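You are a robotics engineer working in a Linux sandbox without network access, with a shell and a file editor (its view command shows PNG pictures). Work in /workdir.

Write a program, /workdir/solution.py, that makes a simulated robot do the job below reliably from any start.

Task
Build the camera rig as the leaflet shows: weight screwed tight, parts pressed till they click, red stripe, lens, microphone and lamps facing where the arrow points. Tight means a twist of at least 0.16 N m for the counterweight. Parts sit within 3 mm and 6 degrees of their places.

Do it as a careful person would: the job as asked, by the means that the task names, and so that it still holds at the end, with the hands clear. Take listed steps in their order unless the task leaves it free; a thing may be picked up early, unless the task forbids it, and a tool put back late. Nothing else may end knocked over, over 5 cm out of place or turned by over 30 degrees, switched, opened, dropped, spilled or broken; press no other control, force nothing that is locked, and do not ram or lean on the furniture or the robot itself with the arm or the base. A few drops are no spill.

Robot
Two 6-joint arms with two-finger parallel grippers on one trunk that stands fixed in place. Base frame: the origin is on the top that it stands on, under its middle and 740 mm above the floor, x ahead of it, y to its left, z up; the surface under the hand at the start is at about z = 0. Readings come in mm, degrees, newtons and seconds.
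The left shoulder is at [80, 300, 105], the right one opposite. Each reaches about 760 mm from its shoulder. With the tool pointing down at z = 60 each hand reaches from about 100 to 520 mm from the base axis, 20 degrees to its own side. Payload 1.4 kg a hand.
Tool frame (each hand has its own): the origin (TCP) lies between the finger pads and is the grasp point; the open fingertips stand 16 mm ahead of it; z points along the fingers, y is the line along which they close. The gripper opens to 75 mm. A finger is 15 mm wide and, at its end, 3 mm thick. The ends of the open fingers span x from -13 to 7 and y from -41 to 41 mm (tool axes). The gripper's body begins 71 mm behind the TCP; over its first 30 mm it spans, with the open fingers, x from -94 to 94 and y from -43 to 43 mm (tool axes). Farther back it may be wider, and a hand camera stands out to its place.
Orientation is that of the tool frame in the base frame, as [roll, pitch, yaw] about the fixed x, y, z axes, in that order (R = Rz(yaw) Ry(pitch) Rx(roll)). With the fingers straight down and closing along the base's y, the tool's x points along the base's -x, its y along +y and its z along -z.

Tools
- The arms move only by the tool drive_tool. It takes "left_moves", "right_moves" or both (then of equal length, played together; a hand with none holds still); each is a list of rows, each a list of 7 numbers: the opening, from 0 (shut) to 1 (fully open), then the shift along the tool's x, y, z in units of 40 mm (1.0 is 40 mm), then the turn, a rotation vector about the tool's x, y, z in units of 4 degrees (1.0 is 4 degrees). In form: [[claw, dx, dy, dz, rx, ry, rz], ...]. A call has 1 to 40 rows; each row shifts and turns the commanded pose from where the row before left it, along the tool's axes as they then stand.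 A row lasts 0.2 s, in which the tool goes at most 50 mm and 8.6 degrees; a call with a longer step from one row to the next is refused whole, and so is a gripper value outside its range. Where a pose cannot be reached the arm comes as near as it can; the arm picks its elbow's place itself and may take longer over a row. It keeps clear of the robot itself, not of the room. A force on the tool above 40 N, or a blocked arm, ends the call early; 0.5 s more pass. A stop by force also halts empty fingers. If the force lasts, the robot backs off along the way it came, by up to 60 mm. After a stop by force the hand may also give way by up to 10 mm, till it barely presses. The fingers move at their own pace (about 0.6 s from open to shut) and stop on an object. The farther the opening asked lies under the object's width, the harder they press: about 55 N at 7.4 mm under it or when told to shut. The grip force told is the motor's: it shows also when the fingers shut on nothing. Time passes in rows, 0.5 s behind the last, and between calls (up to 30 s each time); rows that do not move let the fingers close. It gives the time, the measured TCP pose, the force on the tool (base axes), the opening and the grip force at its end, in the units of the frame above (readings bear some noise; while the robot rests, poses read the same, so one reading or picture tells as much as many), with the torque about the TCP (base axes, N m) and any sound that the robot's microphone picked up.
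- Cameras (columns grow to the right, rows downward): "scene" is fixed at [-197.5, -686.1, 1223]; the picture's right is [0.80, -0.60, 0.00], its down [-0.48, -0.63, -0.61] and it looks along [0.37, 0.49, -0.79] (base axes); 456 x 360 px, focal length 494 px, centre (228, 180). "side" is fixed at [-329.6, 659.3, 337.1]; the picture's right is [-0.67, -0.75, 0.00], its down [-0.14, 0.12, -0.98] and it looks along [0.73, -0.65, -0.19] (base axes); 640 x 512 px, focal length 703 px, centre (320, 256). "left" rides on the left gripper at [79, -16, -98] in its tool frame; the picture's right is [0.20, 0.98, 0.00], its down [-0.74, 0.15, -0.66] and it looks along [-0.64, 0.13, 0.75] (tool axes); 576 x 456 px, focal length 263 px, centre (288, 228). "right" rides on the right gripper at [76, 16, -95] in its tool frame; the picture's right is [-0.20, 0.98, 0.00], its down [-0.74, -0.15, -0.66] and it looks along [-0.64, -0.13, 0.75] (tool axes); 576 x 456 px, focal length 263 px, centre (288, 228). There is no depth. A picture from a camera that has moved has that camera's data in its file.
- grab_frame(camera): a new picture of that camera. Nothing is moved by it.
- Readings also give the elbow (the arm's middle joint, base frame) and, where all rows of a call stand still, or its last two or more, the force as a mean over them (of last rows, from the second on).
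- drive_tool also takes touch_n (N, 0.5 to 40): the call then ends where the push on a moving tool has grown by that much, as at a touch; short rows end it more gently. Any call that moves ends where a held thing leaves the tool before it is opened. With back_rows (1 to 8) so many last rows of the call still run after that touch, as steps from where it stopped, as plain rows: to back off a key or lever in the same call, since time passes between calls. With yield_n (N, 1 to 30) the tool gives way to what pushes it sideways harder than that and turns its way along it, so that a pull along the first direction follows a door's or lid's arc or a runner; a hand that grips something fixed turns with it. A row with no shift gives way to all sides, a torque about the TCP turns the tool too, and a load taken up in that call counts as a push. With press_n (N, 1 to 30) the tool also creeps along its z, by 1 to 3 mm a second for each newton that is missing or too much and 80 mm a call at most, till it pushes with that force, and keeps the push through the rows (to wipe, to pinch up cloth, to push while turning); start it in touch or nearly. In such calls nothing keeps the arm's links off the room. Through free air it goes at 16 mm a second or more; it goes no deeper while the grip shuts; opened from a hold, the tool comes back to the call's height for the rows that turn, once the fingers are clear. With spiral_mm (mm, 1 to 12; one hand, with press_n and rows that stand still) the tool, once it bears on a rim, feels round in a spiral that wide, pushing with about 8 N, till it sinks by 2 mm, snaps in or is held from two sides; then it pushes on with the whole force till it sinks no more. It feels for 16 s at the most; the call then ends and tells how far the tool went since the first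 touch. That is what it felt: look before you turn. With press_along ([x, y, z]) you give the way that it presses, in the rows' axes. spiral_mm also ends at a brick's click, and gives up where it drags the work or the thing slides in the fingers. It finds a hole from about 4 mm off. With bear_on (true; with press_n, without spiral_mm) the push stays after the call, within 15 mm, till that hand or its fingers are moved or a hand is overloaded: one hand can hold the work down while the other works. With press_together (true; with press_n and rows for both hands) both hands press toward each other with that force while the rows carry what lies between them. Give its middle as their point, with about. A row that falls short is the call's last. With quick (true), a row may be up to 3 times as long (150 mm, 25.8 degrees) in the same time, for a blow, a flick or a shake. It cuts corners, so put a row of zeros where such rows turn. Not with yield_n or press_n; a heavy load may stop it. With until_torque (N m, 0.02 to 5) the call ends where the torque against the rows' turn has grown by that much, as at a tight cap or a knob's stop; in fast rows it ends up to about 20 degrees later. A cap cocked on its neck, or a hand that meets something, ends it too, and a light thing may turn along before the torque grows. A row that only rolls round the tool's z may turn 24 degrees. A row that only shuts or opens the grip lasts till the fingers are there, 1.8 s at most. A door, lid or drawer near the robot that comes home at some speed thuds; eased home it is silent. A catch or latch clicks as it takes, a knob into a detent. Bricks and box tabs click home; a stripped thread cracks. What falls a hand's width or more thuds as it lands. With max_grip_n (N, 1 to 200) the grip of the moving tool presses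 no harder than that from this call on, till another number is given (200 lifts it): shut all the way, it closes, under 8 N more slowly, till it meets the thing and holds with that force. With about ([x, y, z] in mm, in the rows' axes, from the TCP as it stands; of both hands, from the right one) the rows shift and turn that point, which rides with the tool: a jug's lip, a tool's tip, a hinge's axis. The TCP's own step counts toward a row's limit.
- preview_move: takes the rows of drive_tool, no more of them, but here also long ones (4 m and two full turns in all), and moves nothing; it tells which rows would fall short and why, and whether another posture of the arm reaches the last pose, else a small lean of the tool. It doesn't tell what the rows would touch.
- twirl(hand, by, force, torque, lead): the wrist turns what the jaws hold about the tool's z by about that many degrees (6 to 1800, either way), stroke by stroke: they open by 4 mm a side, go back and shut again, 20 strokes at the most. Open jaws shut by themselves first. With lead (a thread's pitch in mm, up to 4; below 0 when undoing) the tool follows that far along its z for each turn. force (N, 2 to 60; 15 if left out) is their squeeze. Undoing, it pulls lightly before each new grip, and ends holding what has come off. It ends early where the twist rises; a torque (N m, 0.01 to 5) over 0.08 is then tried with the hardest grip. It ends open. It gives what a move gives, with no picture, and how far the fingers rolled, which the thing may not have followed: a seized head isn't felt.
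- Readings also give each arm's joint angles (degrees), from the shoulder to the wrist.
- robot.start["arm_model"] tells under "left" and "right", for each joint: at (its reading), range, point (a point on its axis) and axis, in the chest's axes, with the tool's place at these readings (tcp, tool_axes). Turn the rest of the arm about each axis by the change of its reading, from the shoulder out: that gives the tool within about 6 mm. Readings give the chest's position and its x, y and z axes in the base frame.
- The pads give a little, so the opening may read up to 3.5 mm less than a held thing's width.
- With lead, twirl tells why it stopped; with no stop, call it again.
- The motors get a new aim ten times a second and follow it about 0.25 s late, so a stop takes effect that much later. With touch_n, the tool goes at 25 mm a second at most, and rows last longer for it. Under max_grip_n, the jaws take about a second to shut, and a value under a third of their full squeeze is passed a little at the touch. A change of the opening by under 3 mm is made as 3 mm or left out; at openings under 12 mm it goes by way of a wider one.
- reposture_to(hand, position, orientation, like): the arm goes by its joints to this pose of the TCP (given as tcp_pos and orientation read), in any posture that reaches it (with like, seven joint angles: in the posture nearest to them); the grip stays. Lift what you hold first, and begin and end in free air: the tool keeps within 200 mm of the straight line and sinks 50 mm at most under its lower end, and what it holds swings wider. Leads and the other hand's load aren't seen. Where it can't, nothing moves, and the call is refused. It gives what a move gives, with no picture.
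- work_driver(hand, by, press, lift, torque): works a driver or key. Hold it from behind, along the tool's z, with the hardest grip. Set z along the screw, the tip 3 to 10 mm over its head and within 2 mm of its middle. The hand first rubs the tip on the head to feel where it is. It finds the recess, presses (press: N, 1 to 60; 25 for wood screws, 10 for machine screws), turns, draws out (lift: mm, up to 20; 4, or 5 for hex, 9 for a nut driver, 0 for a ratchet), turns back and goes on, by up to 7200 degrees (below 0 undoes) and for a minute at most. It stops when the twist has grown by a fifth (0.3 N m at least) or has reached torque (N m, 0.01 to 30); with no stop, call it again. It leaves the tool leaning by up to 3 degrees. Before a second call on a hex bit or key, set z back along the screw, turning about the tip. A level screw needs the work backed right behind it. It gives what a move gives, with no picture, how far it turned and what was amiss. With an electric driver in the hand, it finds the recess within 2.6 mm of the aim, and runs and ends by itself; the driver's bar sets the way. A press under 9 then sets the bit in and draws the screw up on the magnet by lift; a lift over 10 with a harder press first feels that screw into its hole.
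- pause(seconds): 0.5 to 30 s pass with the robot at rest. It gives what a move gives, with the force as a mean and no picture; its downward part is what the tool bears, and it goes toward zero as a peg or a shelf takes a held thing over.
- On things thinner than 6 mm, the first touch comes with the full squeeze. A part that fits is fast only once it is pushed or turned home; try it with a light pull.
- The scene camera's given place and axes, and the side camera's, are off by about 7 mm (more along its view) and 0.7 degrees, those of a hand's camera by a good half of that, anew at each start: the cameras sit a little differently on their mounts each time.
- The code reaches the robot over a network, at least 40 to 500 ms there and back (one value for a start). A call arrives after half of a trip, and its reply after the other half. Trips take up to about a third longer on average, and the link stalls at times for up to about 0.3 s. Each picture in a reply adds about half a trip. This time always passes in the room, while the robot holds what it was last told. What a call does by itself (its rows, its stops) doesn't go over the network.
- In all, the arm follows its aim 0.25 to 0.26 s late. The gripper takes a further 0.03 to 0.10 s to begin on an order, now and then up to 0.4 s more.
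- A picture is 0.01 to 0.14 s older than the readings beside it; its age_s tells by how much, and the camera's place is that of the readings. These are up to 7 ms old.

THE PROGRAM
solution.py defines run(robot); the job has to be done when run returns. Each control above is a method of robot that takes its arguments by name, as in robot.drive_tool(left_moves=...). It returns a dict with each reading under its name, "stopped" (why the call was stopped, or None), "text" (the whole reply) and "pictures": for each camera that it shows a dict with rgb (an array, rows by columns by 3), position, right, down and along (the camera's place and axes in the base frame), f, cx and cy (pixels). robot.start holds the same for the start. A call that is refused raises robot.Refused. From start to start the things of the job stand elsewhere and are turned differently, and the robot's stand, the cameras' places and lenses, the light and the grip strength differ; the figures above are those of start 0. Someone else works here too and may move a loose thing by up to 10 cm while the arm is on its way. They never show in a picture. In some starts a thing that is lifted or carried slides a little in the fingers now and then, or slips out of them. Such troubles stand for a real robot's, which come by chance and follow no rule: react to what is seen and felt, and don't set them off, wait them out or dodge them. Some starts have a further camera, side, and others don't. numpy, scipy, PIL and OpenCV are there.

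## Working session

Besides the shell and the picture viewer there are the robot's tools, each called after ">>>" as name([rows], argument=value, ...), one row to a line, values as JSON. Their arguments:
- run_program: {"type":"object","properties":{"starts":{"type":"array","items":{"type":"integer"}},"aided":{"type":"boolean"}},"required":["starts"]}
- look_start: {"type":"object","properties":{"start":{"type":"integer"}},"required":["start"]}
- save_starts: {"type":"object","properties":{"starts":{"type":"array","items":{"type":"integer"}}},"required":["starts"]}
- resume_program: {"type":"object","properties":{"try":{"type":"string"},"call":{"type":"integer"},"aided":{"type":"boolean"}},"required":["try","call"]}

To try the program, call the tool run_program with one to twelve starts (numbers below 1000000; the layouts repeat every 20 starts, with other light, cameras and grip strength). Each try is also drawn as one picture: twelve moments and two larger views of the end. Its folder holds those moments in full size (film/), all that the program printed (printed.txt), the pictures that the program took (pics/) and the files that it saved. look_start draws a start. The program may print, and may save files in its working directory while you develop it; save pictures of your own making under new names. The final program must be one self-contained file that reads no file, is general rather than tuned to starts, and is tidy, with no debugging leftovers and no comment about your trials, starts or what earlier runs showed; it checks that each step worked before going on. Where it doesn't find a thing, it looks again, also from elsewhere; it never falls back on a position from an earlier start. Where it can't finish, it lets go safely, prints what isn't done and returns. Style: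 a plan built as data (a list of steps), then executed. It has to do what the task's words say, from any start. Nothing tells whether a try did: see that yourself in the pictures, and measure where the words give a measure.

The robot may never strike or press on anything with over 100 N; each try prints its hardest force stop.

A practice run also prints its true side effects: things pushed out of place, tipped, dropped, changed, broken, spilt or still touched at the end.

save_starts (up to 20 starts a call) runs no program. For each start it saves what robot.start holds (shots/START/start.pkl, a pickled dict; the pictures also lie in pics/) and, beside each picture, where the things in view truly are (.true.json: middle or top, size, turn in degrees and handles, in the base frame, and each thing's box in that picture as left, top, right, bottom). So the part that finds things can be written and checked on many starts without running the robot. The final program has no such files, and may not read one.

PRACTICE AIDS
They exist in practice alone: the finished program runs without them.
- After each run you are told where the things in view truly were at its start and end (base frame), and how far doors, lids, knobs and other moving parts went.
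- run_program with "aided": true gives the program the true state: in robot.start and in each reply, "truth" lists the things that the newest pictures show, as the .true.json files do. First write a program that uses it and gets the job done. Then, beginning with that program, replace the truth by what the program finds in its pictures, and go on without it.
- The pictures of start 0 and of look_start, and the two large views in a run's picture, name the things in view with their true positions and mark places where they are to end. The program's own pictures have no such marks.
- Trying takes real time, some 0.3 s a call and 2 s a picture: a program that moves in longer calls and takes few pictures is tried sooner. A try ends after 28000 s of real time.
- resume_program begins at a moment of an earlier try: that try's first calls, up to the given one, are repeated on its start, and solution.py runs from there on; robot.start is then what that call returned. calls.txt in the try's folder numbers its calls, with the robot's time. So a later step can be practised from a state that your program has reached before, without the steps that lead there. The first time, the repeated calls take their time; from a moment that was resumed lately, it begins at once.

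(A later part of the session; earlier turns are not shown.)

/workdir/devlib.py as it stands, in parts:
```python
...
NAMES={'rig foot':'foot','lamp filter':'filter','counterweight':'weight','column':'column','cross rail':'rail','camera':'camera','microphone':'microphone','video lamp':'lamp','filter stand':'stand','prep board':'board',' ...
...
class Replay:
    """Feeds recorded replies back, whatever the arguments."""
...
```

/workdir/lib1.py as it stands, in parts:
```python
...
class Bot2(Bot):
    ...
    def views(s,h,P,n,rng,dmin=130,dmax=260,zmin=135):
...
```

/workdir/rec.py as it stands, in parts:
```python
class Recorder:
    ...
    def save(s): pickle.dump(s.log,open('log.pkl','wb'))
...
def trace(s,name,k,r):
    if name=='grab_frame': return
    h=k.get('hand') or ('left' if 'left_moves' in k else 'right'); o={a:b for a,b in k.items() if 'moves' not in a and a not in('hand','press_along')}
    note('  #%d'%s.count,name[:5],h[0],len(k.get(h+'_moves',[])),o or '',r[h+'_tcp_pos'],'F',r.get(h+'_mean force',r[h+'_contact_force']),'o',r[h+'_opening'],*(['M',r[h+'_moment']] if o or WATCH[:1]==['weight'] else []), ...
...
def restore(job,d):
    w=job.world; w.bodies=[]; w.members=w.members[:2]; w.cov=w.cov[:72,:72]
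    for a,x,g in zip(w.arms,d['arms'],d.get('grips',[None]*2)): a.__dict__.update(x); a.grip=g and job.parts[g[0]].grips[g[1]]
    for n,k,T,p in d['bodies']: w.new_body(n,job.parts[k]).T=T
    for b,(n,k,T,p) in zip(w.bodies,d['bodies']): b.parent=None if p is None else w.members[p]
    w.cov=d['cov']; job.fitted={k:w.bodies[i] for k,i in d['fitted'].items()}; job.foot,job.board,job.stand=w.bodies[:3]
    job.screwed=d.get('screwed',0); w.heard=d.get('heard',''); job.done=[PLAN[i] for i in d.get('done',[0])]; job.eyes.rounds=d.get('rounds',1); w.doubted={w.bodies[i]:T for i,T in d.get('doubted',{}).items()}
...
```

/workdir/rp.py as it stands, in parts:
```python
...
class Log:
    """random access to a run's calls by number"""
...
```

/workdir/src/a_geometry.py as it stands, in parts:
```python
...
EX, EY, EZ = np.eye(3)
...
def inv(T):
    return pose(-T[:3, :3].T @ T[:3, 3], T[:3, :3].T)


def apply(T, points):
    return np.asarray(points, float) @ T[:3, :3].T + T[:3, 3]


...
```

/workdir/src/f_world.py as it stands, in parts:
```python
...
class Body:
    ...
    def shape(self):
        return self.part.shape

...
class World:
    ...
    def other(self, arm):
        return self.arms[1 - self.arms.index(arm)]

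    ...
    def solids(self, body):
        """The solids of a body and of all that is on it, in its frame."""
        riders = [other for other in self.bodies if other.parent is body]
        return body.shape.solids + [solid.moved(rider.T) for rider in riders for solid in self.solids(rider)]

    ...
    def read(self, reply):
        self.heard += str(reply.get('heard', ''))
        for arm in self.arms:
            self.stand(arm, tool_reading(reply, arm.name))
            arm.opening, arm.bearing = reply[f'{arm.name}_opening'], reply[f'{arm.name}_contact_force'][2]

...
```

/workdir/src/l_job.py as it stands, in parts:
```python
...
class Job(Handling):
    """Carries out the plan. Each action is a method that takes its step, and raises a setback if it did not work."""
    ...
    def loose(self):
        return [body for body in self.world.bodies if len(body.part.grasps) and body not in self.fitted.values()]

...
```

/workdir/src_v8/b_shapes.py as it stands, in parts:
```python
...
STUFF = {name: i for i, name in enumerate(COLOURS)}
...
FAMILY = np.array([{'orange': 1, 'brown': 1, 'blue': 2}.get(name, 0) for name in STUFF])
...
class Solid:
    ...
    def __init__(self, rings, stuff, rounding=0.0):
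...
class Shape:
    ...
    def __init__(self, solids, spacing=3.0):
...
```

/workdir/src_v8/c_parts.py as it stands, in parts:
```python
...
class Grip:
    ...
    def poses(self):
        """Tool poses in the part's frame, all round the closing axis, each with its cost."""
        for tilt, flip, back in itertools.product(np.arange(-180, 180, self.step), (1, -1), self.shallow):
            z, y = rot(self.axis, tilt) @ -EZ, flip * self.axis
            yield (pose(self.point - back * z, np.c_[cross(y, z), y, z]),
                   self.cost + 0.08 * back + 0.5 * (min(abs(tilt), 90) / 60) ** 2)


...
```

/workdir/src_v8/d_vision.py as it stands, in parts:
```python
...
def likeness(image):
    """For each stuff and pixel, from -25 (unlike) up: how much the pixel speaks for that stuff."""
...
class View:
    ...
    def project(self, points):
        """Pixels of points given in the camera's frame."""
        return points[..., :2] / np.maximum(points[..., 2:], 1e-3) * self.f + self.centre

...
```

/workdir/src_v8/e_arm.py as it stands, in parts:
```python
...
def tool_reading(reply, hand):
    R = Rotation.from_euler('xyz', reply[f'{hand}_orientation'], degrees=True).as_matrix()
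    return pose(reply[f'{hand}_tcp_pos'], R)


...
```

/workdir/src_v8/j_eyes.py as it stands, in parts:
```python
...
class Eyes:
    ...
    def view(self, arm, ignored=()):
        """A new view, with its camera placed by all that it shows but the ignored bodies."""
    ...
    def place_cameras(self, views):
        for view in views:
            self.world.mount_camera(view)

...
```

```bash
cd /workdir; cat src/g_search.py; cat t26.py | head -50
```

```text
# ---------------------------------------------------------------- finding things


class Silhouettes:
    """Scores poses of a part by how well the colours in some views agree with it."""

    def __init__(self, views, cameras, known):
        """cameras are the views' poses. known lists (part, pose) of things that hide or explain pixels."""
        self.views, self.cameras, self.depths, self.unexplained = views, cameras, [], []
        for view, camera in zip(views, cameras):
            h, w = view.blind.shape
            scene = [(part.shape, inv(camera) @ T) for part, T in known]
            depth, stuff = cast(view.rays(np.mgrid[2.5:w:6, 2.5:h:6].T.reshape(-1, 2)), scene)
            depth += np.where(stuff == STUFF['print'], -15, 8)
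            depth = cv2.resize(np.float32(depth).reshape(-(-h // 6), -1), (w, h), interpolation=cv2.INTER_NEAREST)
            depth[view.blind] = depth[[0, -1]] = depth[:, [0, -1]] = -np.inf
            masks = np.zeros((FAMILY.max() + 1, h, w), np.uint8)
            for shape, T in (entry for entry, (part, _) in zip(scene, known) if part.exact):
                points = apply(T, shape.rims)
                ahead = points[:, 2] > 15
                pixels = np.clip(view.project(points), -4000, 4000).round().astype(np.int32)
                for k in np.unique(shape.owner[ahead]):
                    hull = cv2.convexHull(pixels[ahead & (shape.owner == k)])
                    cv2.fillConvexPoly(masks[FAMILY[shape.stuff[k]]], hull, 1)
            self.depths.append(depth)
            self.unexplained.append(np.array([cv2.dilate(mask, np.ones((3, 3), np.uint8)) == 0 for mask in masks]))

    def lookup(self, k, points, stuff, perfect=False):
        """The likeness of points, given in the frame of view k's camera, to their stuff."""
        view = self.views[k]
        h, w = view.blind.shape
        scale = np.float32(view.f) / np.maximum(points[..., 2], np.float32(0.01))
        x = np.clip(points[..., 0] * scale + np.float32(view.centre[0] + 0.5), 0, w - 1).astype(np.int32)
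        y = np.clip(points[..., 1] * scale + np.float32(view.centre[1] + 0.5), 0, h - 1).astype(np.int32)
        pixel = y * w + x
        value = np.int8(25) if perfect else view.likeness.take(stuff * h * w + pixel)
        telling = (value < 0) | self.unexplained[k].take(FAMILY[stuff] * h * w + pixel)
        return value * (telling & (points[..., 2] < self.depths[k].take(pixel)))

    def score(self, part, poses, halo=True, perfect=False):
        """The area that agrees, less what disagrees or spills into the halo; if perfect, all the area in view."""
        skin, total = part.skin, np.zeros(len(poses))
        for k, camera in enumerate(self.cameras):
            T = (inv(camera) @ poses).astype(np.float32)
            middle = T[:, :3, :3] @ part.shape.middle + T[:, :3, 3]
            radius, view = part.shape.radius, self.views[k]
            field = (middle[:, 2:] + radius) * view.centre / view.f
            near = np.flatnonzero((np.abs(middle[:, :2]) - radius < field).all(1))
            T, middle = T[near], middle[near]
            facing = (-(middle[:, None] @ T[:, :3, :3])[:, 0] @ DIRECTIONS.T).argmax(1)
            turn, shift = T[:, :3, :3].transpose(0, 2, 1), T[:, None, :3, 3]
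            areas = skin.areas[facing]
            gain = (self.lookup(k, skin.points.astype(np.float32) @ turn + shift, skin.stuff, perfect) * areas).sum(1)
            if halo and not perfect:
                spill = np.maximum(self.lookup(k, skin.halos[facing] @ turn + shift, skin.main), 0)
                gain -= areas.sum(1) * spill.mean(1)
            closeness = (400 / np.maximum(np.linalg.norm(middle, axis=1), 80)) ** 1.5
            total[near] += closeness * gain / 25
        return total

    def around(self, part, T, cov):
        """The best pose near T, drawn with the covariance of a step from it."""
        chance = np.random.default_rng(0)
        values, vectors = np.linalg.eigh(cov)
        root = vectors * np.sqrt(np.maximum(values, 0))
        mean, width = np.zeros(6), 1.5 * np.eye(6)
        for _ in range(9):
            draws = mean + chance.normal(size=(400, 6)) @ width
            steps = draws @ root.T
            scores = self.score(part, T @ stepped(steps))
            scores -= 0.004 * np.abs(scores).max() * (draws ** 2).sum(1)
            best = draws[np.argsort(-scores)[:40]]
            mean, width = best.mean(0), np.linalg.cholesky(1.3 * np.cov(best.T) + 1e-4 * np.eye(6)).T
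        return nudged(T, root @ mean)

    def spots(self, stuff, heights, size, unlikely):
        """Places above the table at which the views agree with a stuff, the best first."""
        grid = np.mgrid[110:690:6, -720:720:6].astype(np.float32).transpose(1, 2, 0)
        votes = np.full(grid.shape[:2], -np.inf)
        for height in heights:
            points = np.concatenate([grid, np.full_like(grid[..., :1], height)], -1)
            layer = sum(np.maximum(self.lookup(k, apply(inv(camera), points), stuff), -9.0)
                        for k, camera in enumerate(self.cameras))
            votes = np.maximum(votes, layer)
        far = np.hypot(grid[..., 0] - 60, 1.3 * np.maximum(np.abs(grid[..., 1]) - 300, 0)) > 640
        votes[far | unlikely(points)] = -10
        votes = ndimage.gaussian_filter(np.maximum(votes, -10), 1.3)
        while votes.max() > 3:
            spot = grid[np.unravel_index(votes.argmax(), votes.shape)]
            votes[np.linalg.norm(grid - spot, axis=2) < size] = 0
            yield spot


def stepped(steps):
    """The poses that these steps lead to."""
    T = np.tile(np.eye(4), (len(steps), 1, 1))
    T[:, :3, :3], T[:, :3, 3] = Rotation.from_rotvec(steps[:, 3:]).as_matrix(), steps[:, :3]
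    return T


SIDES_DOWN = [np.eye(3), rot(EX, 90), rot(EX, -90), rot(EY, 90), rot(EY, -90), rot(EX, 180)]
UPRIGHT = np.diag(spread((8, 8, 0.01), (0.01, 0.01, 5)) ** 2)


class Finder:
    """Looks for one body in views whose cameras are placed, given the other bodies."""

    def __init__(self, world, views, body):
        self.views, self.body, self.part = views, body, body.part
        self.loose, self.chance, self.perch = len(self.part.grasps) > 0, world.chance(), 0
        self.others = [other for other in world.known() if other is not body]
        self.floors = [other for other in self.others if other.name in ('board', 'foot') and self.part.exact]
        self.floors *= body.name not in ('board', 'foot')
        known = [(b.part, b.place()) for b in self.others if b.name != 'board' or not self.part.exact]
        self.silhouettes = Silhouettes(views, [view.T for view in views], known)

    def rested(self, poses, perch=0.0):
        """The poses at heights that put the part on the table, the board or the foot, or at most this far above."""
        points = carried(poses, self.part.balls)[..., :3]
        floor = np.full(points.shape[:2], BOARD_TOP if self.body.name == 'foot' else 0.0)
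        for other in self.floors:
            _, _, high, rounding = other.part.boxes[0]
            over = (np.abs(apply(inv(other.place()), points)[..., :2]) < high[:2]).all(2)
            floor[over] = np.maximum(floor[over], other.place()[2, 3] + high[2] + rounding)
        poses, height = poses.copy(), (points[..., 2] - floor).min(1)
        poses[:, 2, 3] += np.clip(height, 0, perch) - height
        return poses

    def seeds(self, place, sides, copies, lean=0):
        """Poses of the part on these of its sides and at many headings, with its middle about a place."""
        sides = np.repeat(sides, 18 * copies, 0)
        steps = self.chance.normal(size=(len(sides), 6)) * spread(2 + 0.1 * self.part.shape.radius, 0)
        steps[:, :2] += place[:2]
        steps[:, 5] = np.arange(len(sides)) * np.radians(20 / copies)
        poses = stepped(steps)
        leans = stepped(self.chance.normal(size=steps.shape) * spread(0, (lean, lean, 0)))
        poses[:, :3, :3] = leans[:, :3, :3] @ poses[:, :3, :3] @ sides
        return self.rested(poses @ pose(-self.part.shape.middle))

    def evolve(self, poses, scales, parents, brood, tilting):
        """Betters the poses by random steps of these scales, from ever fewer parents. Returns poses and scores."""
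        shape, chance, scores = self.part.shape, self.chance, self.rate(poses)
        for scale, keep in zip(scales, np.geomspace(*parents, len(scales)).round()):
            chosen = self.distinct(poses, scores, keep)
            poses, scores = poses[chosen], scores[chosen]
            children = np.repeat(poses, brood // keep, 0)
            steps = scale * chance.normal(size=(len(children), 6)) * chance.uniform(0.3, 1.2, (len(children), 1))
            steps *= spread(5 + 0.12 * (shape.high - shape.low), (18, 18, min(18, 1000 / shape.radius)))
            steps[:, 3:5] *= chance.random((len(children), 1)) < 0.4 * tilting
            steps[:, 3:] *= chance.random((len(children), 1)) < 0.7
            children = children @ pose(shape.middle)
            children[:, :3, 3] += (children[:, :3, :3] @ steps[:, :3, None])[:, :, 0]
            children[:, :3, :3] = stepped(steps)[:, :3, :3] @ children[:, :3, :3]
            children = self.rested(children @ pose(-shape.middle), self.perch)
            poses, scores = np.r_[poses, children], np.r_[scores, self.rate(children)]
        return poses, scores

    def sites(self):
        """Places at which the colours speak for the part, the best first, each with its rough score."""
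        shape, found, sides = self.part.shape, [], SIDES_DOWN[:6 if self.loose else 1]
        size = np.clip(0.5 * shape.radius, 22, 60)
        heights = np.linspace(6, BOARD_TOP + 0.8 * shape.high[2], 4)
        for spot in itertools.islice(self.silhouettes.spots(self.part.skin.main, heights, size, self.unlikely), 32):
            poses, scores = self.evolve(self.seeds(spot, sides, 1), (1, 0.8, 0.6, 0.4), (5, 2), 40, self.loose)
            found.append((scores.max(), poses[scores.argmax()]))
        places = []
        for score, T in sorted(found, key=lambda site: -site[0]):
            middle = apply(T, shape.middle)
            if score > 0 and all(norm((middle - place)[:2]) > size for place in places):
                places.append(middle)
                yield score, T

    def upright(self, T, count):
        """The distinct upright poses about the place of T that explain the colours best."""
        seeds = self.seeds(apply(T, self.part.shape.middle), SIDES_DOWN[:1], 20)
        poses, scores = self.evolve(seeds, np.geomspace(1, 0.12, 9), (12, 2 * count), 120, False)
        return poses[self.distinct(poses, scores, count, 2)]

    def toppled(self, T, count):
        """The same for poses in which the part may lie or lean."""
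        place = apply(T, self.part.shape.middle)
        seeds = np.r_[[T], self.seeds(place, SIDES_DOWN[1:], 5), self.seeds(place, SIDES_DOWN, 7, 22)]
        poses, scores = self.evolve(seeds, np.geomspace(1, 0.12, 12), (30, 2 * count), 300, True)
        return poses[self.distinct(poses, scores, count, 2)]

    def rate(self, poses):
        """The colour score: a little less for poses that lean or lie, much less inside a tub or the leaflet."""
        scores = self.silhouettes.score(self.part, poses)
        lean = np.arccos(np.minimum(np.abs(poses[:, 2, :3]).max(1), 1))
        doubt = 0.12 * np.minimum(lean, 0.3) + 0.02 * (poses[:, 2, 2] < 0.7) + 0.15 * (poses[:, 2, 2] < -0.5)
        return scores - np.abs(scores) * (doubt + 0.8 * self.unlikely(poses[:, :3] @ np.r_[self.part.shape.middle, 1]))

    def unlikely(self, points):
        """Whether points lie in a tub, the leaflet or the robot's shoulders."""
        inside = np.hypot(points[..., 0] - 80, np.abs(points[..., 1]) - 300) < 95
        margin = 0.3 * min(self.part.shape.high - self.part.shape.low) * self.loose
        for other in (other for other in self.others if not other.part.exact):
            xy = apply(inv(other.place()), points)[..., :2]
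            inside |= ((xy > other.shape.low[:2] - margin) & (xy < other.shape.high[:2] + margin)).all(-1)
        return inside

    def distinct(self, poses, scores, count, apartness=1):
        """Indices of the best poses, leaving out those close to a better one."""
        shape, chosen, free = self.part.shape, [], scores.copy()
        probes = np.c_[shape.middle + 0.5 * shape.radius * np.r_[np.eye(3), -np.eye(3)], np.ones(6)].T
        marks = (poses @ probes)[:, :3]
        while len(chosen) < count and np.isfinite(free.max()):
            chosen.append(free.argmax())
            near = np.flatnonzero(np.linalg.norm(marks.mean(2) - marks[chosen[-1]].mean(1), axis=1) < shape.radius)
            like = (poses[chosen[-1]] @ self.part.symmetries @ probes)[:, None, :3]
            apart = np.linalg.norm(marks[near] - like, axis=2).max(2).min(0)
            free[near[apart < apartness * min(0.25 * shape.radius, 20)]] = -np.inf
        return chosen

    def polish(self, T, cov):
        """Fits the pose to the edges in the views. Returns it with its outline's length and the share found."""
        shape, start = self.part.shape, T
        sizes = [view.sees(view.project(apply(inv(view.T) @ T, self.part.skin.points))).mean()
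                 / norm(view.T[:3, 3] - apply(T, shape.middle)) for view in self.views]
        views = [self.views[k] for k in np.argsort(sizes)[::-1][:6] if sizes[k] > 0]
        scenes = [[(b.shape, inv(view.T) @ b.place()) for b in self.others] for view in views]
        prior, outlines = np.linalg.inv(cov), []
        for blur in (3, 1.8, 1.1, 0.8):
            outlines = [(view, Outline(view, [(shape, inv(view.T) @ T), *scene], 0, most=200))
                        for view, scene in zip(views, scenes)]
            outlines = [(view, outline) for view, outline in outlines if outline.weight.sum() > 1]
            for view, outline in outlines:
                outline.match(view, int(1.5 + 2.6 * blur))
            for _ in range(4):
                terms = [outline.evidence(view, inv(view.T) @ T, blur, shape.radius) for view, outline in outlines]
                T = nudged(T, np.linalg.solve(prior + sum(H for H, _ in terms),
                                              prior @ difference(T, start) + sum(g for _, g in terms)))
        shown = np.array([outline.support(view, inv(view.T) @ T) for view, outline in outlines] + [(1e-3, 0)])
        return T, shown[:, 0].sum(), np.average(shown[:, 1], weights=shown[:, 0])

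    def agreement(self, T):
        """From -1 to 1: how well the colours agree with a pose."""
        score, most = [self.silhouettes.score(self.part, T[None], True, perfect)[0] for perfect in (False, True)]
        return score / (most + max(-score, 0) + 0.1 * self.part.skin.areas.sum(1).mean())

    def denies(self, T):
        """Whether the views would show the body at this pose, and do not."""
        score, most = [self.silhouettes.score(self.part, T[None], False, perfect)[0] for perfect in (False, True)]
        return most > 0.2 * self.part.skin.areas.sum(1).mean() and score < 0.1 * most

    def pinched(self, T):
        """Whether the held body would lie between the fingertips at this pose."""
        pads = np.concatenate([np.linspace((x0, 0, z), (x1, 0, z), 5) for z, x0, x1, _ in FINGER[:3]])
        return self.part.shape.clearance(apply(inv(T) @ self.body.parent.place(), pads)).min() < 3

    def near(self, T, cov):
        """The fit that suits the views best, of T and of the poses that it may have moved or, in a hand, slid down to.

        A move has to show in the edges."""
        def worth(found, length, share):
            stray, least = self.part.stray(T, found), np.clip(stay[2] + 0.25, 0.5, 0.7) if self.body.held else 0.7
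            if (stray > 8 and (share < least or length < 15)) or (self.body.held and not self.pinched(found)):
                return -1
            return (length * share + 5) / (length + 15) + 0.15 * self.agreement(found) - 0.005 * min(stray, 30)

        stay = self.polish(T, 0.005 * cov)
        if stay[1] > 25 and stay[2] > 0.9:
            return stay
        guesses = [T] + [self.silhouettes.around(self.part, T, scale ** 2 * cov) for scale in (0.4, 1)]
        if self.body.held:
            closing = self.body.parent.place()[:3, 1]
            guesses += [shifted(T, mm * (closing[2] * closing - EZ)) for mm in range(5, 30, 5)]
        moved = max((self.polish(guess, 0.1 * cov) for guess in guesses), key=lambda fit: worth(*fit))
        return moved if worth(*moved) > worth(*stay) + 0.05 else stay

    def fit_on_floor(self, T, cov):
        """Polishes a pose, but does not let it sink into what it lies on."""
        fit = self.polish(T, cov)
        if fit[2] > 0.45 and self.part.stray(T, fit[0]) > 6:
            fit = self.polish(fit[0], cov)
        T = self.rested(fit[0][None])[0]
        if T[2, 3] > fit[0][2, 3] + 2:
            middle = pose(apply(T, self.part.shape.middle))
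            return self.polish(T, freedom(T, middle, spread((4, 4, 0.01), (0.3, 0.3, 4))))
        return fit

    def merit(self, T, length, share):
        least_share, least_agreement = (0.5, 0.15) if self.part.exact else (0.2, 0.3)
        fitting = length > 12 and share > least_share and self.agreement(T) > least_agreement
        return self.rate(T[None])[0] * share ** 2 if fitting else 0

    def best(self, candidates):
        """The merit and the fit of the best of the candidates, and of that one turned round or moved a little."""
        cov = np.diag(spread(8, 8) ** 2) if self.loose else UPRIGHT
        fits = [self.fit_on_floor(T, cov) for T in candidates]
        T = max(fits, key=lambda fit: self.merit(*fit) + fit[2])[0]
        if self.part.exact:
            axes = [EZ] * (len(self.part.symmetries) == 1) + [EX, EY] * int(T[2, 2] < 0.7)
            others = [turned(pose(), rot(axis, 180), self.part.shape.middle) for axis in axes]
        else:
            others = [pose(step * axis) for axis in (EX, EY) for step in (-16, 16)]
        fits += [self.fit_on_floor(T @ other, cov) for other in others]
        return max(((self.merit(*fit), fit) for fit in fits), key=lambda option: option[0])

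    def comb(self, merit, fit):
        """The merit and the fit of the best pose at the sites, unless the given one is better."""
        sites = list(itertools.islice(self.sites(), 8))
        for rough, T in sites + sites[:3] * 2 * self.loose:
            good_enough = (merit > 0 and not self.part.exact) or (merit > 0.6 * rough and fit[2] > 0.88)
            if merit < 1.3 * rough and not good_enough:
                candidates = [*self.upright(T, 2), *(self.toppled(T, 4) if self.loose else ())]
                merit, fit = max((merit, fit), self.best(candidates), key=lambda option: option[0])
        return merit, fit

    def search(self, guesses):
        """The best pose of the guesses, on the table or on top of something, and whether it stands flat; or None."""
        merit, fit = self.comb(*(self.best(guesses) if len(guesses) else (0, None)))
        if self.loose and (merit <= 0 or fit[2] < 0.8):
            self.perch = 25
            merit, fit = self.comb(merit, fit)
        if merit <= 0:
            return None
        T = fit[0]
        if self.loose and angle_between(T[:3, 2], EZ) < 12:
            level = turned(T, turn_between(T[:3, 2], EZ), apply(T, self.part.shape.middle))
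            flat = self.polish(self.rested(level[None])[0], UPRIGHT)
            if flat[2] > fit[2] - 0.1 and self.merit(*flat) > 0.6 * merit:
                return flat[0], True
        return T, not self.loose
from cal import *
cv2.setNumThreads(1)
_s=Finder.search; STAT=[]
def search(self,g):
    r=_s(self,g)
    if r: _,l,s=self.polish(r[0],np.diag(spread(.1,.1)**2)); STAT.append((self.body.name,l,s,self.agreement(r[0]),apply(r[0],self.part.shape.middle)))
    return r
Finder.search=search
for run in sys.argv[1:]:
    job,V,r=calibrated(run); w=job.world; E=job.eyes; t=time.time(); STAT.clear()
    E.rounds=1; E.look_round=lambda: V; E.calibrate=lambda *a:None; job.find(PLAN[0])
    pickle.dump(snapshot(job),open(f'v/found_{run}.pkl','wb')); pickle.dump(STAT,open(f'v/stat_{run}.pkl','wb'))
    print(run,'%.0f'%(time.time()-t),compare(w,r.truth(),True),'|',' '.join('%s:%.0f/%.2f/%.2f'%(n[:4],l,s,a) for n,l,s,a,_ in STAT if (s<.8 or a<.4) and ' ' not in n and n!='leaflet'),flush=True)
```

```bash
cd /workdir; cat rp.py | head -30; echo ------; cat t63.py | head -40; echo -----; grep -l "look_again" t*.py; cat x8.py; sed -n 1,60p src/d_vision.py
```

```text
from load import *
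class Log:
    """random access to a run's calls by number"""
    def __init__(s,run):
        s.dir=f'/workdir/runs/{run}'; s.log=pickle.load(open(s.dir+'/log.pkl','rb')); s.start=s.log[0][2]
        s.first=len(open(s.dir+'/calls.txt').read().strip().split('\n'))-(len(s.log)-1)
    def __getitem__(s,n): return s.log[n-s.first]
def resumed(run,ck,ckrun=None):
    L=Log(run); d=pickle.load(open(f'/workdir/runs/{ckrun or run}/ck_{ck}.pkl','rb'))
    r=Replay.__new__(Replay); r.log=L.log; r.start=L.start; r.i=d['count']+1-L.first
    rec=Recorder(r,d['start'],d['count']); job=Job(rec); restore(job,d); return job,L
class Stop(Exception): pass
def views_at(job,calls,todo,draw_=None):
    out=[]; w=job.world; fit=w.fit
    def f(view,doubtful=(),**k):
        s=fit(view,doubtful,**k)
        if w.robot.count in calls:
            out.append(draw_(w,view,s) if draw_ else overlay(w,view,1.5))
            if w.robot.count>=max(calls): raise Stop
        return s
    w.fit=f
    try: todo()
    except Stop: pass
    return out
------
# details of near() at given checks: RUN:CALL ...
import cal
from t24 import *
from t60 import truth_of
ims=[]
for x in sys.argv[1:]:
    s,n=x.split(':'); run=glob.glob(f'runs/*_start{s}')[-1][5:]; n=int(n)
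    job,arms,bodies=at_check(run,n); w=job.world; b=[b for b in bodies if b.held][0]; L=Log(run)
    V=[job.eyes.view(a,[b]) for a in arms]; F=Finder(w,V,b); T=b.place(); cov=freedom(T,b.parent.place(),SLID)
    t=truth_of(L,n,b.name,b.middle()); tf=next((t for j in range(n,0,-1) for t in [truth_of(L,j,'foot',job.foot.middle())] if t),None)
    def err(T): return '%.0f/%.0f'%(norm(apply(T,b.shape.middle)-t['centre']-(job.foot.middle()-tf['centre'])*(1,1,0)),angle_between(T[:3,2],EZ)-t['tilt'])
    print(x,b.name,len(V),'before',err(T))
    G=[('stay',T,0.005),('T',T,0.1)]+[('c%.1f'%s,F.silhouettes.around(b.part,T,s*s*cov),0.1) for s in (0.4,1)]
    for nm,g,k in G:
        f=F.polish(g,k*cov); print('   %5s stray %.0f len %.0f share %.2f agree %.2f err %s'%(nm,b.part.stray(T,f[0]),f[1],f[2],F.agreement(f[0]),err(f[0])))
    ims+=[overlay(w,v,1) for v in V]
tile(ims[:6],W=1730)
-----
t52.py
def run(robot):
    import zlib
    h=zlib.crc32(robot.start['pictures']['left']['rgb'].tobytes())
    kind=['filter','column','camera','microphone','lamp','filter','rail','microphone','column'][h%9]
    def body(job):
        follow=job.hands.follow; state={'done':False}; say('practice drop of',kind)
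        def dropping(arm,corners):
            held=job.world.held_by(arm)
            if held and held.name==kind and not state['done'] and gap(arm.tool_at(corners[0]),arm.tool_at(corners[-1]))[0]>60:
                state['done']=True; note('PRACTICE DROP #%d'%job.world.robot.count)
                mid=corners[0]+0.45*(corners[1]-corners[0]); follow(arm,[corners[0],mid])
                job.hands.grip(arm,min(arm.opening+14,75)); job.hands.rows(arm,np.zeros((3,6))); job.hands.line(arm,arm.place()@pose(-25*EZ)); job.hands.grip(arm,0)
            follow(arm,corners)
        job.hands.follow=dropping
        job.work()
    dev_run(robot,body)


# ---------------------------------------------------------------- edges in pictures


def ramp(value, zero, one):
    """Runs from -1 through 0 at zero to +1 at one."""
    return np.clip((value - zero) / (one - zero), -1, 1)


def likeness(image):
    """For each stuff and pixel, from -25 (unlike) up: how much the pixel speaks for that stuff."""
    pixels = image[::4, ::4].reshape(-1, 3)
    pale = pixels[pixels[:, 2] >= np.percentile(pixels[:, 2], 88)]
    r, g, b = np.moveaxis(image / np.median(pale, 0).astype(np.float32), 2, 0)
    high, low = np.maximum(np.maximum(r, g), b), np.minimum(np.minimum(r, g), b)
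    hue = (high - low) / (high + 0.1)
    grey = ramp(hue, 0.24, 0.16)
    dark = np.minimum(ramp(high, 0.47, 0.32), np.maximum(grey, ramp(high, 0.25, 0.15)))
    red = np.minimum(ramp((r - g) / (r + 0.1), 0.18, 0.33), ramp((g - b) / (r + 0.1), 0.16, 0.1))
    warmth, yellow = (r - b) / (r + 0.1), ramp((g - b) / (r + 0.1), 0.08, 0.14)
    orange = np.minimum(ramp(warmth, 0.41, 0.48), yellow)
    brown = np.minimum(np.minimum(ramp(warmth, 0.32, 0.38), ramp(warmth, 0.6, 0.5)), yellow)
    white = np.minimum(ramp(high, 0.62, 0.75), ramp(hue, 0.17, 0.11))
    steel = np.interp(high, (0.25, 0.42, 0.68, 0.9, 1.1, 1.2), (-0.7, 1, 1, -0.5, -0.5, 0))
    cloth = np.where((r > g) & (g > b), ramp(hue, 0.44, 0.52), ramp(hue, 0.14, 0.24))
    plastic = np.minimum(ramp(hue, 0.22, 0.15), ramp(high, 0.22, 0.3))
    maps = {'white': white, 'black': dark, 'mirror': 0.3 * dark, 'orange': orange, 'brown': brown, 'cloth': cloth,
            'red': 4 * cv2.dilate(np.maximum(red, -0.3), np.ones((3, 3))), 'blue': ramp((b - r) / (b + 0.1), 0.15, 0.3),
            'foam': np.minimum(ramp(high, 0.62, 0.52), grey), 'panel': -0.15 - 0.45 * dark,
            'steel': 0.7 * np.minimum(grey, steel), 'plastic': np.maximum(plastic, cloth),
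            'print': np.where(high > 0.62, white, 0.3 * grey - 0.3)}
    return np.array([25 * maps.get(name, 0 * r) for name in STUFF]).astype(np.int8)


class View:
    """A picture with the estimated pose of its camera."""

    def __init__(self, picture):
        self.rgb = np.asarray(picture['rgb'], np.uint8)
        self.image = cv2.GaussianBlur(self.rgb.astype(np.float32), (0, 0), 0.7)
        self.f = float(picture['f'])
        self.centre = np.array([picture['cx'], picture['cy']]) - 0.5
        axes = np.array([picture['right'], picture['down'], picture['along']], float).T
        self.T = pose(picture['position'], Rotation.from_matrix(axes).as_matrix())
        self.blind = np.zeros(self.rgb.shape[:2], bool)
        self.likeness = likeness(self.image)
        self.arm = self.reading = self.opening = self.robot = None

    def hide(self, pieces, balls, margin):
        """Marks as blind what convex pieces and balls cover, both given in the camera's frame."""
        h, w = self.blind.shape
        rays = unit(self.rays(np.mgrid[1.5:w:4, 1.5:h:4].T))
        along = rays @ balls[:, :3].T
        covered = (along > 0) & ((balls[:, :3] ** 2).sum(1) - along ** 2 < (balls[:, 3] + 6) ** 2)
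        mask = cv2.resize(covered.any(2).astype(np.uint8), (w, h), interpolation=cv2.INTER_NEAREST)
        for piece in pieces:
            cv2.fillConvexPoly(mask, cv2.convexHull(self.project(piece).round().astype(np.int32)), 1)
        self.blind = cv2.dilate(mask, cv2.getStructuringElement(cv2.MORPH_ELLIPSE, (2 * margin + 1,) * 2)) > 0
```

```bash
cd /workdir; cat > t98.py <<'EOF'
# replay a run up to its N-th look_again, and keep the views and the world: RUN N
import cal
from rp import *
def at_recover(run,nth=0):
    path=f'v/rec_{run}_{nth}.pkl'; L=Log(run)
    if not os.path.exists(path):
        lines=open(f'runs/{run}/trace.txt').read().split('\n'); k=[i for i,l in enumerate(lines) if l.startswith('RECOVER')][nth]
        first=int(lines[k].split()[1][1:]); last=int(next(l for l in lines[k:] if l.startswith('CHECKPOINT')).split('#')[1])
        checks=[c for c in pickle.load(open(f'runs/{run}/checks.pkl','rb')) if c[0]['count']<=first]
        pickle.dump((first,last,lines[k],checks[-1][0]),open(path,'wb'))
    first,last,line,before=pickle.load(open(path,'rb'))
    d=pickle.load(open(f'runs/{run}/ck_{last}.pkl','rb')); r=Replay.__new__(Replay); r.log=L.log; r.start=L.start
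    job=Job(Recorder(r,d['start'],d['count'])); restore(job,d); w=job.world; views=[]; name=eval(line.split(' ',2)[2]); body=None
    truth=[t for n in range(first,last+1) for t in L[n][2].get('truth') or []][::-1]
    lost=[b for b in job.loose() if b.name in name]
    hand=[i for i,b in enumerate(before['bodies']) if b[3] in(0,1)]
    place=None
    if hand:
        body=w.bodies[hand[0]]; a=w.arms[before['bodies'][hand[0]][3]]; place=a.place(tool_reading(L[first][2],a.name))@before['bodies'][hand[0]][2]; body.T=body.parent=None
    for n in range(first,last+1):
        call,k,rep=L[n]
        if call=='grab_frame':
            r.i=n-L.first; views.append(job.eyes.view(w.arms[k['camera']=='right']))
        else: w.read(rep)
    job.eyes.place_cameras(views)
    return job,views,body,place,truth
if __name__=='__main__':
    job,V,body,place,truth=at_recover(sys.argv[1],int(sys.argv[2])); w=job.world
    t=next(t for t in truth if NAMES.get(t['name'])==body.name); print(body.name,place[:3,3].round(),t['centre'],t['tilt'],len(V))
    ims=[]
    for v in V:
        p=apply(inv(v.T),np.array([t['centre']],float)); x,y=v.project(p)[0].astype(int)
        if p[0,2]>0 and 40<x<536 and 40<y<416 and not v.blind[y,x]:
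            pad=lambda a:np.pad(a,((60,60),(60,60),(0,0)))[y:y+120,x:x+120]
            lk=np.stack([v.likeness[STUFF[s]] for s in('steel','black','black')],-1).astype(int)*4+128
            ims.append(cv2.resize(np.vstack([pad(v.rgb),pad(lk.clip(0,255).astype(np.uint8))]),None,fx=1.6,fy=1.6))
    Image.fromarray(np.hstack(ims[:8])).save('v/a.png'); print(len(ims))
EOF
grep -n "class Replay" -A14 load.py; grep -n "^STUFF\|^FAMILY" -A3 src/b_shapes.py; grep -n "class Skin" -A40 src/b_shapes.py; python3 t98.py 026_start233 0
```

```text
12:STUFF = {name: i for i, name in enumerate(COLOURS)}
13-PALETTE = np.array(list(COLOURS.values()), np.float32)
14-TELLING = [STUFF[name] for name in ('black', 'white', 'blue', 'foam', 'orange', 'print', 'cloth')]
15:FAMILY = np.array([{'orange': 1, 'brown': 1, 'blue': 2}.get(name, 0) for name in STUFF])
16-DIRECTIONS = np.array([(np.sqrt(1 - z * z) * np.cos(2.4 * k), np.sqrt(1 - z * z) * np.sin(2.4 * k), z)
17-                       for k, z in enumerate(np.linspace(-0.997, 0.997, 300))])
18-
124:class Skin:
125-    """Even sample points on a shape's surface, with the area each shows to each direction.
126-
127-    For each direction there is also a halo of points just outside the silhouette."""
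128-
129-    def __init__(self, shape, count=160):
130-        chance = np.random.default_rng(0)
131-        points, normals, stuff = [], [], []
132-        density = 15 * count / shape.radius ** 2 / 6
133-        for solid in shape.solids:
134-            for plane, face in zip(solid.planes, solid.faces):
135-                ring = solid.swollen(face, plane[:3])
136-                for a, b in zip(ring[1:], ring[2:]):
137-                    many = chance.poisson(density * norm(cross(a - ring[0], b - ring[0])) / 2)
138-                    points += list(chance.dirichlet((1, 1, 1), many) @ np.array([ring[0], a, b]))
139-                    normals += [plane[:3]] * many
140-                    stuff += [solid.stuff] * many
141-        points, normals, stuff = np.array(points), np.array(normals), np.array(stuff)
142-        outer = shape.clearance(points + 0.1 * normals) > 0
143-        points, normals, stuff = points[outer], normals[outer], stuff[outer]
144-        features = np.c_[points, 0.2 * shape.radius * normals, 0.3 * shape.radius * stuff]
145-        features[stuff == STUFF['red'], :3] *= 2.5
146-        chosen, distance, nearest = [0], np.full(len(points), np.inf), np.zeros(len(points), int)
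147-        for k in range(count):
148-            new = np.linalg.norm(features - features[chosen[-1]], axis=1)
149-            nearest[new < distance], distance = k, np.minimum(new, distance)
150-            chosen.append(distance.argmax())
151-        chosen, area = chosen[:-1], np.bincount(nearest, minlength=count) / density
152-        self.points = np.array([points[nearest == k].mean(0) for k in range(count)])
153-        self.normals, self.stuff = normals[chosen], stuff[chosen]
154-        self.areas = np.zeros((len(DIRECTIONS), count), np.float32)
155-        for row, direction in zip(self.areas, DIRECTIONS):
156-            eye = shape.middle + 1e4 * direction
157-            open_to_view = shape.entries(eye, points[chosen] - eye).min(1) > 1 - 1e-4
158-            row[:] = area * np.maximum(self.normals @ direction, 0) * open_to_view
159-        self.halos = np.array([halo(shape, direction) for direction in DIRECTIONS], np.float32)
160-        self.main = np.bincount(self.stuff, self.areas.sum(0) * np.isin(self.stuff, TELLING)).argmax()
161-
162-
163-def halo(shape, direction, count=48):
164-    rim = np.flatnonzero((shape.left @ direction > 0) != (shape.right @ direction > 0))Traceback (most recent call last):
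  File "/workdir/t98.py", line 28, in <module>
    job,V,body,place,truth=at_recover(sys.argv[1],int(sys.argv[2])); w=job.world
                           ~~~~~~~~~~^^^^^^^^^^^^^^^^^^^^^^^^^^^^^^
  File "/workdir/t98.py", line 6, in at_recover
    if not os.path.exists(path):
           ^^
NameError: name 'os' is not defined. Did you forget to import 'os'?
```

View /workdir/v/a.png

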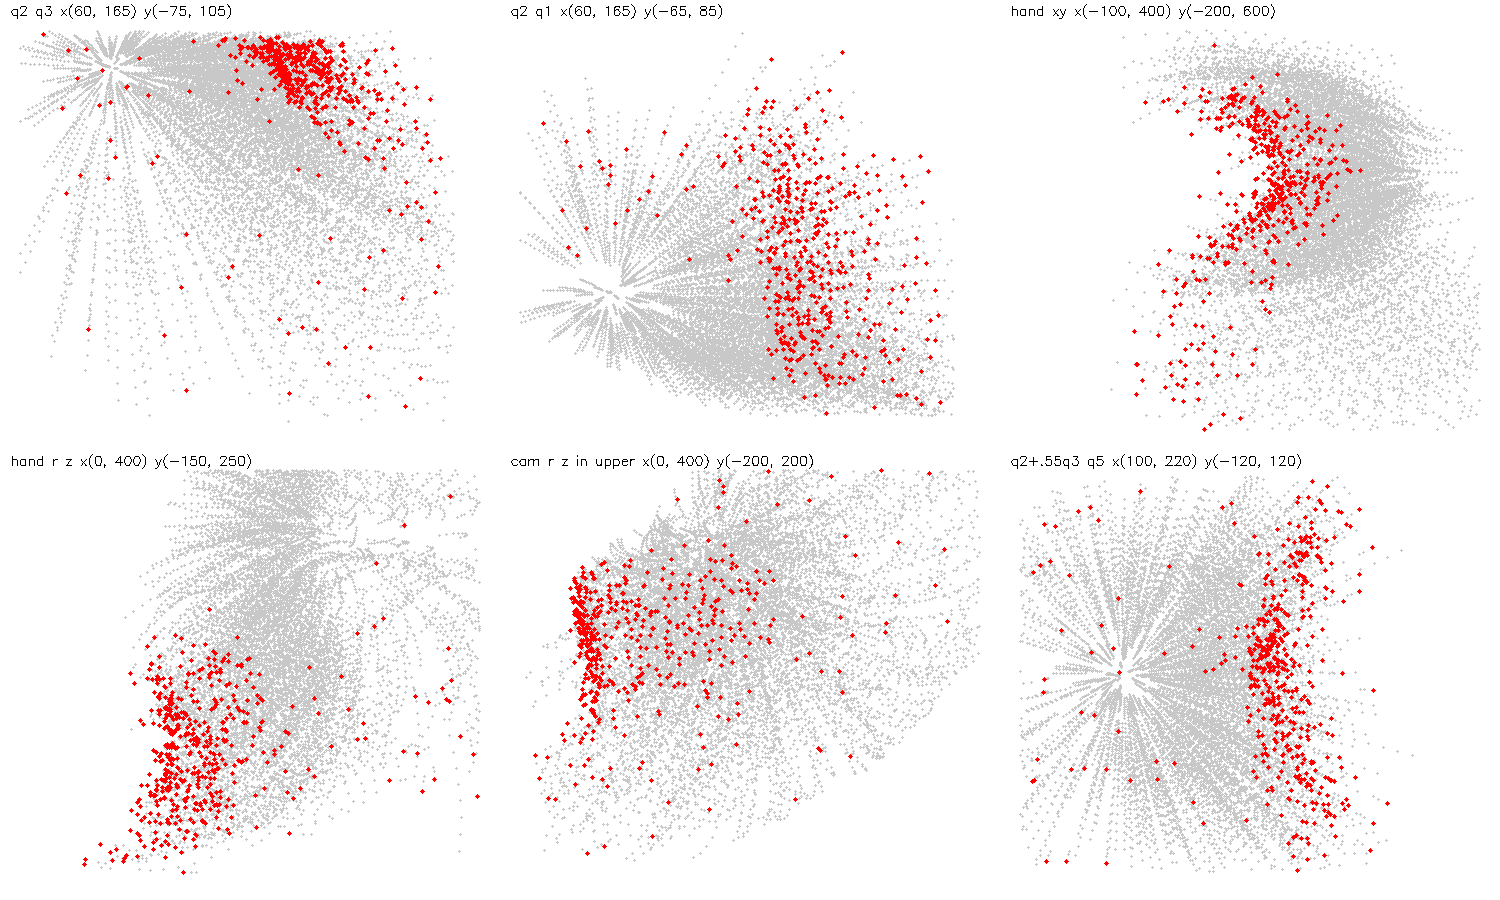

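```bash
cd /workdir; sed -i 's/^import cal/import cal, os/' t98.py; python3 t98.py 026_start233 0; sed -n 1,12p src/b_shapes.py
```

```text
weight [378.  22.  75.] [342.0, 14.0, 43.0] 0 21
13


# ---------------------------------------------------------------- shapes

COLOURS = {
    'other': (170, 145, 110), 'white': (205, 200, 192), 'black': (45, 45, 45),
    'steel': (165, 162, 158), 'blue': (25, 60, 115), 'red': (175, 40, 32),
    'orange': (180, 112, 48), 'brown': (125, 85, 48), 'foam': (88, 88, 88),
    'panel': (150, 140, 118), 'mirror': (55, 55, 55), 'hand': (45, 45, 45),
    'plastic': (170, 168, 168), 'cloth': (100, 80, 80), 'print': (205, 200, 192), 'chrome': (150, 148, 145),
}
STUFF = {name: i for i, name in enumerate(COLOURS)}
```

View /workdir/v/a.png

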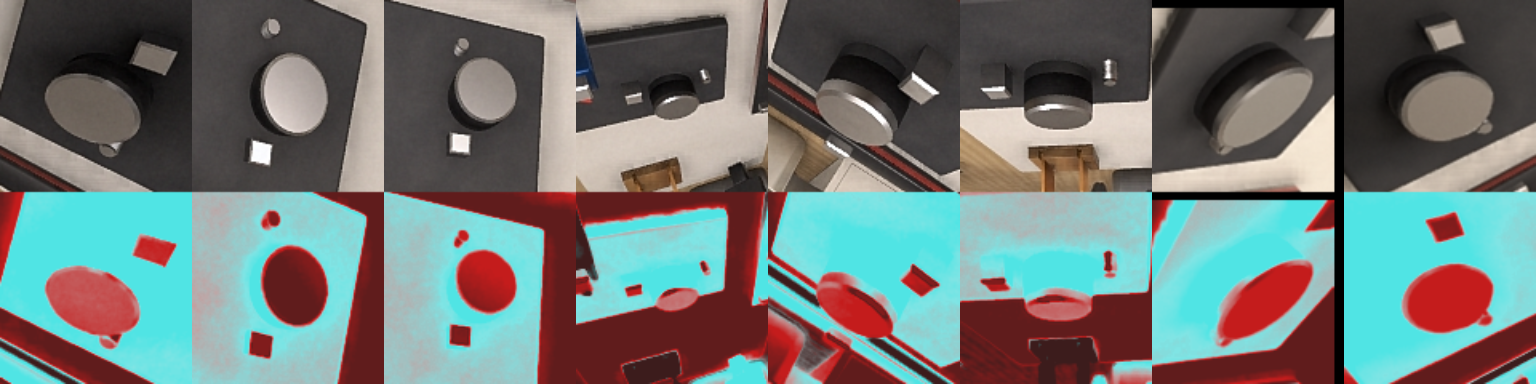

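```bash
cd /workdir; cp -r src src_v9; python3 - <<'EOF'
from ed import *
rep('src/g_search.py','''    def __init__(self, views, cameras, known):
        """cameras are the views' poses. known lists (part, pose) of things that hide or explain pixels."""
        self.views, self.cameras, self.depths, self.unexplained = views, cameras, [], []
        for view, camera in zip(views, cameras):
            h, w = view.blind.shape
            scene = [(part.shape, inv(camera) @ T) for part, T in known]
''','''    def __init__(self, views, known, plate=None):
        """known lists the bodies that hide or explain pixels. The top of a plate only explains its own plain shade."""
        self.views, self.cameras, self.depths, self.unexplained = views, [view.T for view in views], [], []
        for view in views:
            h, w = view.blind.shape
            scene = [(body.shape, inv(view.T) @ body.place()) for body in known]
''')
rep('src/g_search.py','''            for shape, T in (entry for entry, (part, _) in zip(scene, known) if part.exact):
''','''            for body, (shape, T) in (entry for entry in zip(known, scene) if entry[0].part.exact):
''')
rep('src/g_search.py','''                    cv2.fillConvexPoly(masks[FAMILY[shape.stuff[k]]], hull, 1)
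''','''                    cv2.fillConvexPoly(masks[FAMILY[shape.stuff[k]]], hull, 1)
                    if body is plate and k == 0:
                        masks[FAMILY[shape.stuff[k]], blemishes(view, shape.solids[k], T)] = 0
''')
rep('src/g_search.py','''class Silhouettes:
''','''def blemishes(view, solid, T):
    """The pixels on the top of a solid, at T in the camera's frame, that are darker or paler than most of it."""
    corners = apply(T, solid.corners[solid.corners[:, 2] > solid.corners[:, 2].mean()] + solid.rounding * EZ)
    top = np.zeros(view.blind.shape, np.uint8)
    if corners[:, 2].min() > 15:
        cv2.fillConvexPoly(top, cv2.convexHull(np.clip(view.project(corners), -4000, 4000).astype(np.int32)), 1)
    top, shade = (top > 0) & ~view.blind, np.log(view.image.mean(2) + 10)
    return top & (np.abs(shade - np.median(shade[top])) > 0.22) if top.any() else top


class Silhouettes:
''')
rep('src/g_search.py','''        known = [(b.part, b.place()) for b in self.others if b.name != 'board' or not self.part.exact]
        self.silhouettes = Silhouettes(views, [view.T for view in views], known)
''','''        self.known = [other for other in self.others if other.name != 'board' or not self.part.exact]
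        self.silhouettes = Silhouettes(views, self.known)
''')
rep('src/g_search.py','''            self.perch = 25
''','''            foot = next((other for other in self.others if other.name == 'foot'), None)
            self.perch, self.silhouettes = 25, Silhouettes(self.views, self.known, foot)
''')
EOF
grep -n "Silhouettes(" src/*.py *.py | grep -v solution; grep -n "^class Solid" -A22 src/b_shapes.py; grep -n "^def box" -A8 src/b_shapes.py; grep -n "def clearance" -A8 src/b_shapes.py
for f in runs/01[6-9]*/trace.txt runs/02*/trace.txt; do grep "^RECOVER\|^SETBACK" $f | awk -v r=$(basename $(dirname $f)) '/^SETBACK/{s=($0~/slipped/)} /^RECOVER/{if(s) printf "%s:%d:%s ", r, n, $3; n++}'; done
```

```text
src/f_world.py:181:                found = Silhouettes([view], [np.eye(4)], others).around(body.part, expected, doubt)
src/g_search.py:129:        self.silhouettes = Silhouettes(views, self.known)
src/g_search.py:329:            self.perch, self.silhouettes = 25, Silhouettes(self.views, self.known, foot)
20:class Solid:
21-    """A convex solid through rings of corners, swollen by a rounding radius."""
22-
23-    def __init__(self, rings, stuff, rounding=0.0):
24-        self.corners = np.concatenate(rings).astype(float)
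25-        self.stuff, self.rounding = STUFF[stuff], rounding
26-        n, m = len(rings[0]), len(rings)
27-        faces = [list(range(n)), list(range((m - 1) * n, m * n))]
28-        faces += [[k * n + i, k * n + (i + 1) % n, (k + 1) * n + (i + 1) % n, (k + 1) * n + i]
29-                  for k in range(m - 1) for i in range(n)]
30-        middle, planes, sides = self.corners.mean(0), [], {}
31-        for f, face in enumerate(faces):
32-            ring = self.corners[face]
33-            normal = unit(cross(ring, np.roll(ring, -1, 0)).sum(0))
34-            normal *= np.sign(normal @ (ring.mean(0) - middle))
35-            planes.append([*normal, (ring @ normal).max() + rounding])
36-            for a, b in zip(face, np.roll(face, -1)):
37-                sides.setdefault((min(a, b), max(a, b)), []).append(f)
38-        self.faces, self.planes = faces, np.array(planes)
39-        self.edges = np.array([[*ends, *pair] for ends, pair in sides.items()])
40-
41-    def moved(self, T):
42-        solid, normals = copy.copy(self), self.planes[:, :3] @ T[:3, :3].T
52:def box(x, y, z, stuff, rounding=0.0):
53-    """A box between the given limits; a single number is a width about zero."""
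54-    (x0, x1), (y0, y1), (z0, z1) = [
55-        np.add((-s / 2, s / 2) if np.isscalar(s) else s, (rounding, -rounding)) for s in (x, y, z)]
56-    return Solid([[(x0, y0, h), (x1, y0, h), (x1, y1, h), (x0, y1, h)] for h in (z0, z1)],
57-                 stuff, rounding)
58-
59-
60-def lathe(profile, stuff, at=(0, 0), axis='z', sides=24):
117:    def clearance(self, points):
118-        """A lower bound of each point's distance from the shape (negative inside)."""
119-        height = points @ self.planes[:, :3].T - self.planes[:, 3]
120-        beyond = np.maximum(self.lows - points[:, None], points[:, None] - self.highs).max(2)
121-        return np.maximum(np.maximum.reduceat(height, self.first, 1), beyond).min(1)
122-
123-
124-class Skin:
125-    """Even sample points on a shape's surface, with the area each shows to each direction.
018_start121:0:['column'] 019_start130:0:['weight'] 020_start140:0:['weight'] 020_start144:0:['lamp'] 020_start150:0:['lamp'] 023_start195:0:['rail'] 023_start195:2:['rail'] 023_start195:3:['lamp'] 024_start205:1:['lamp'] 024_start208:0:['rail'] 024_start208:1:['lamp'] 026_start227:0:['camera'] 026_start233:0:['weight'] 
```

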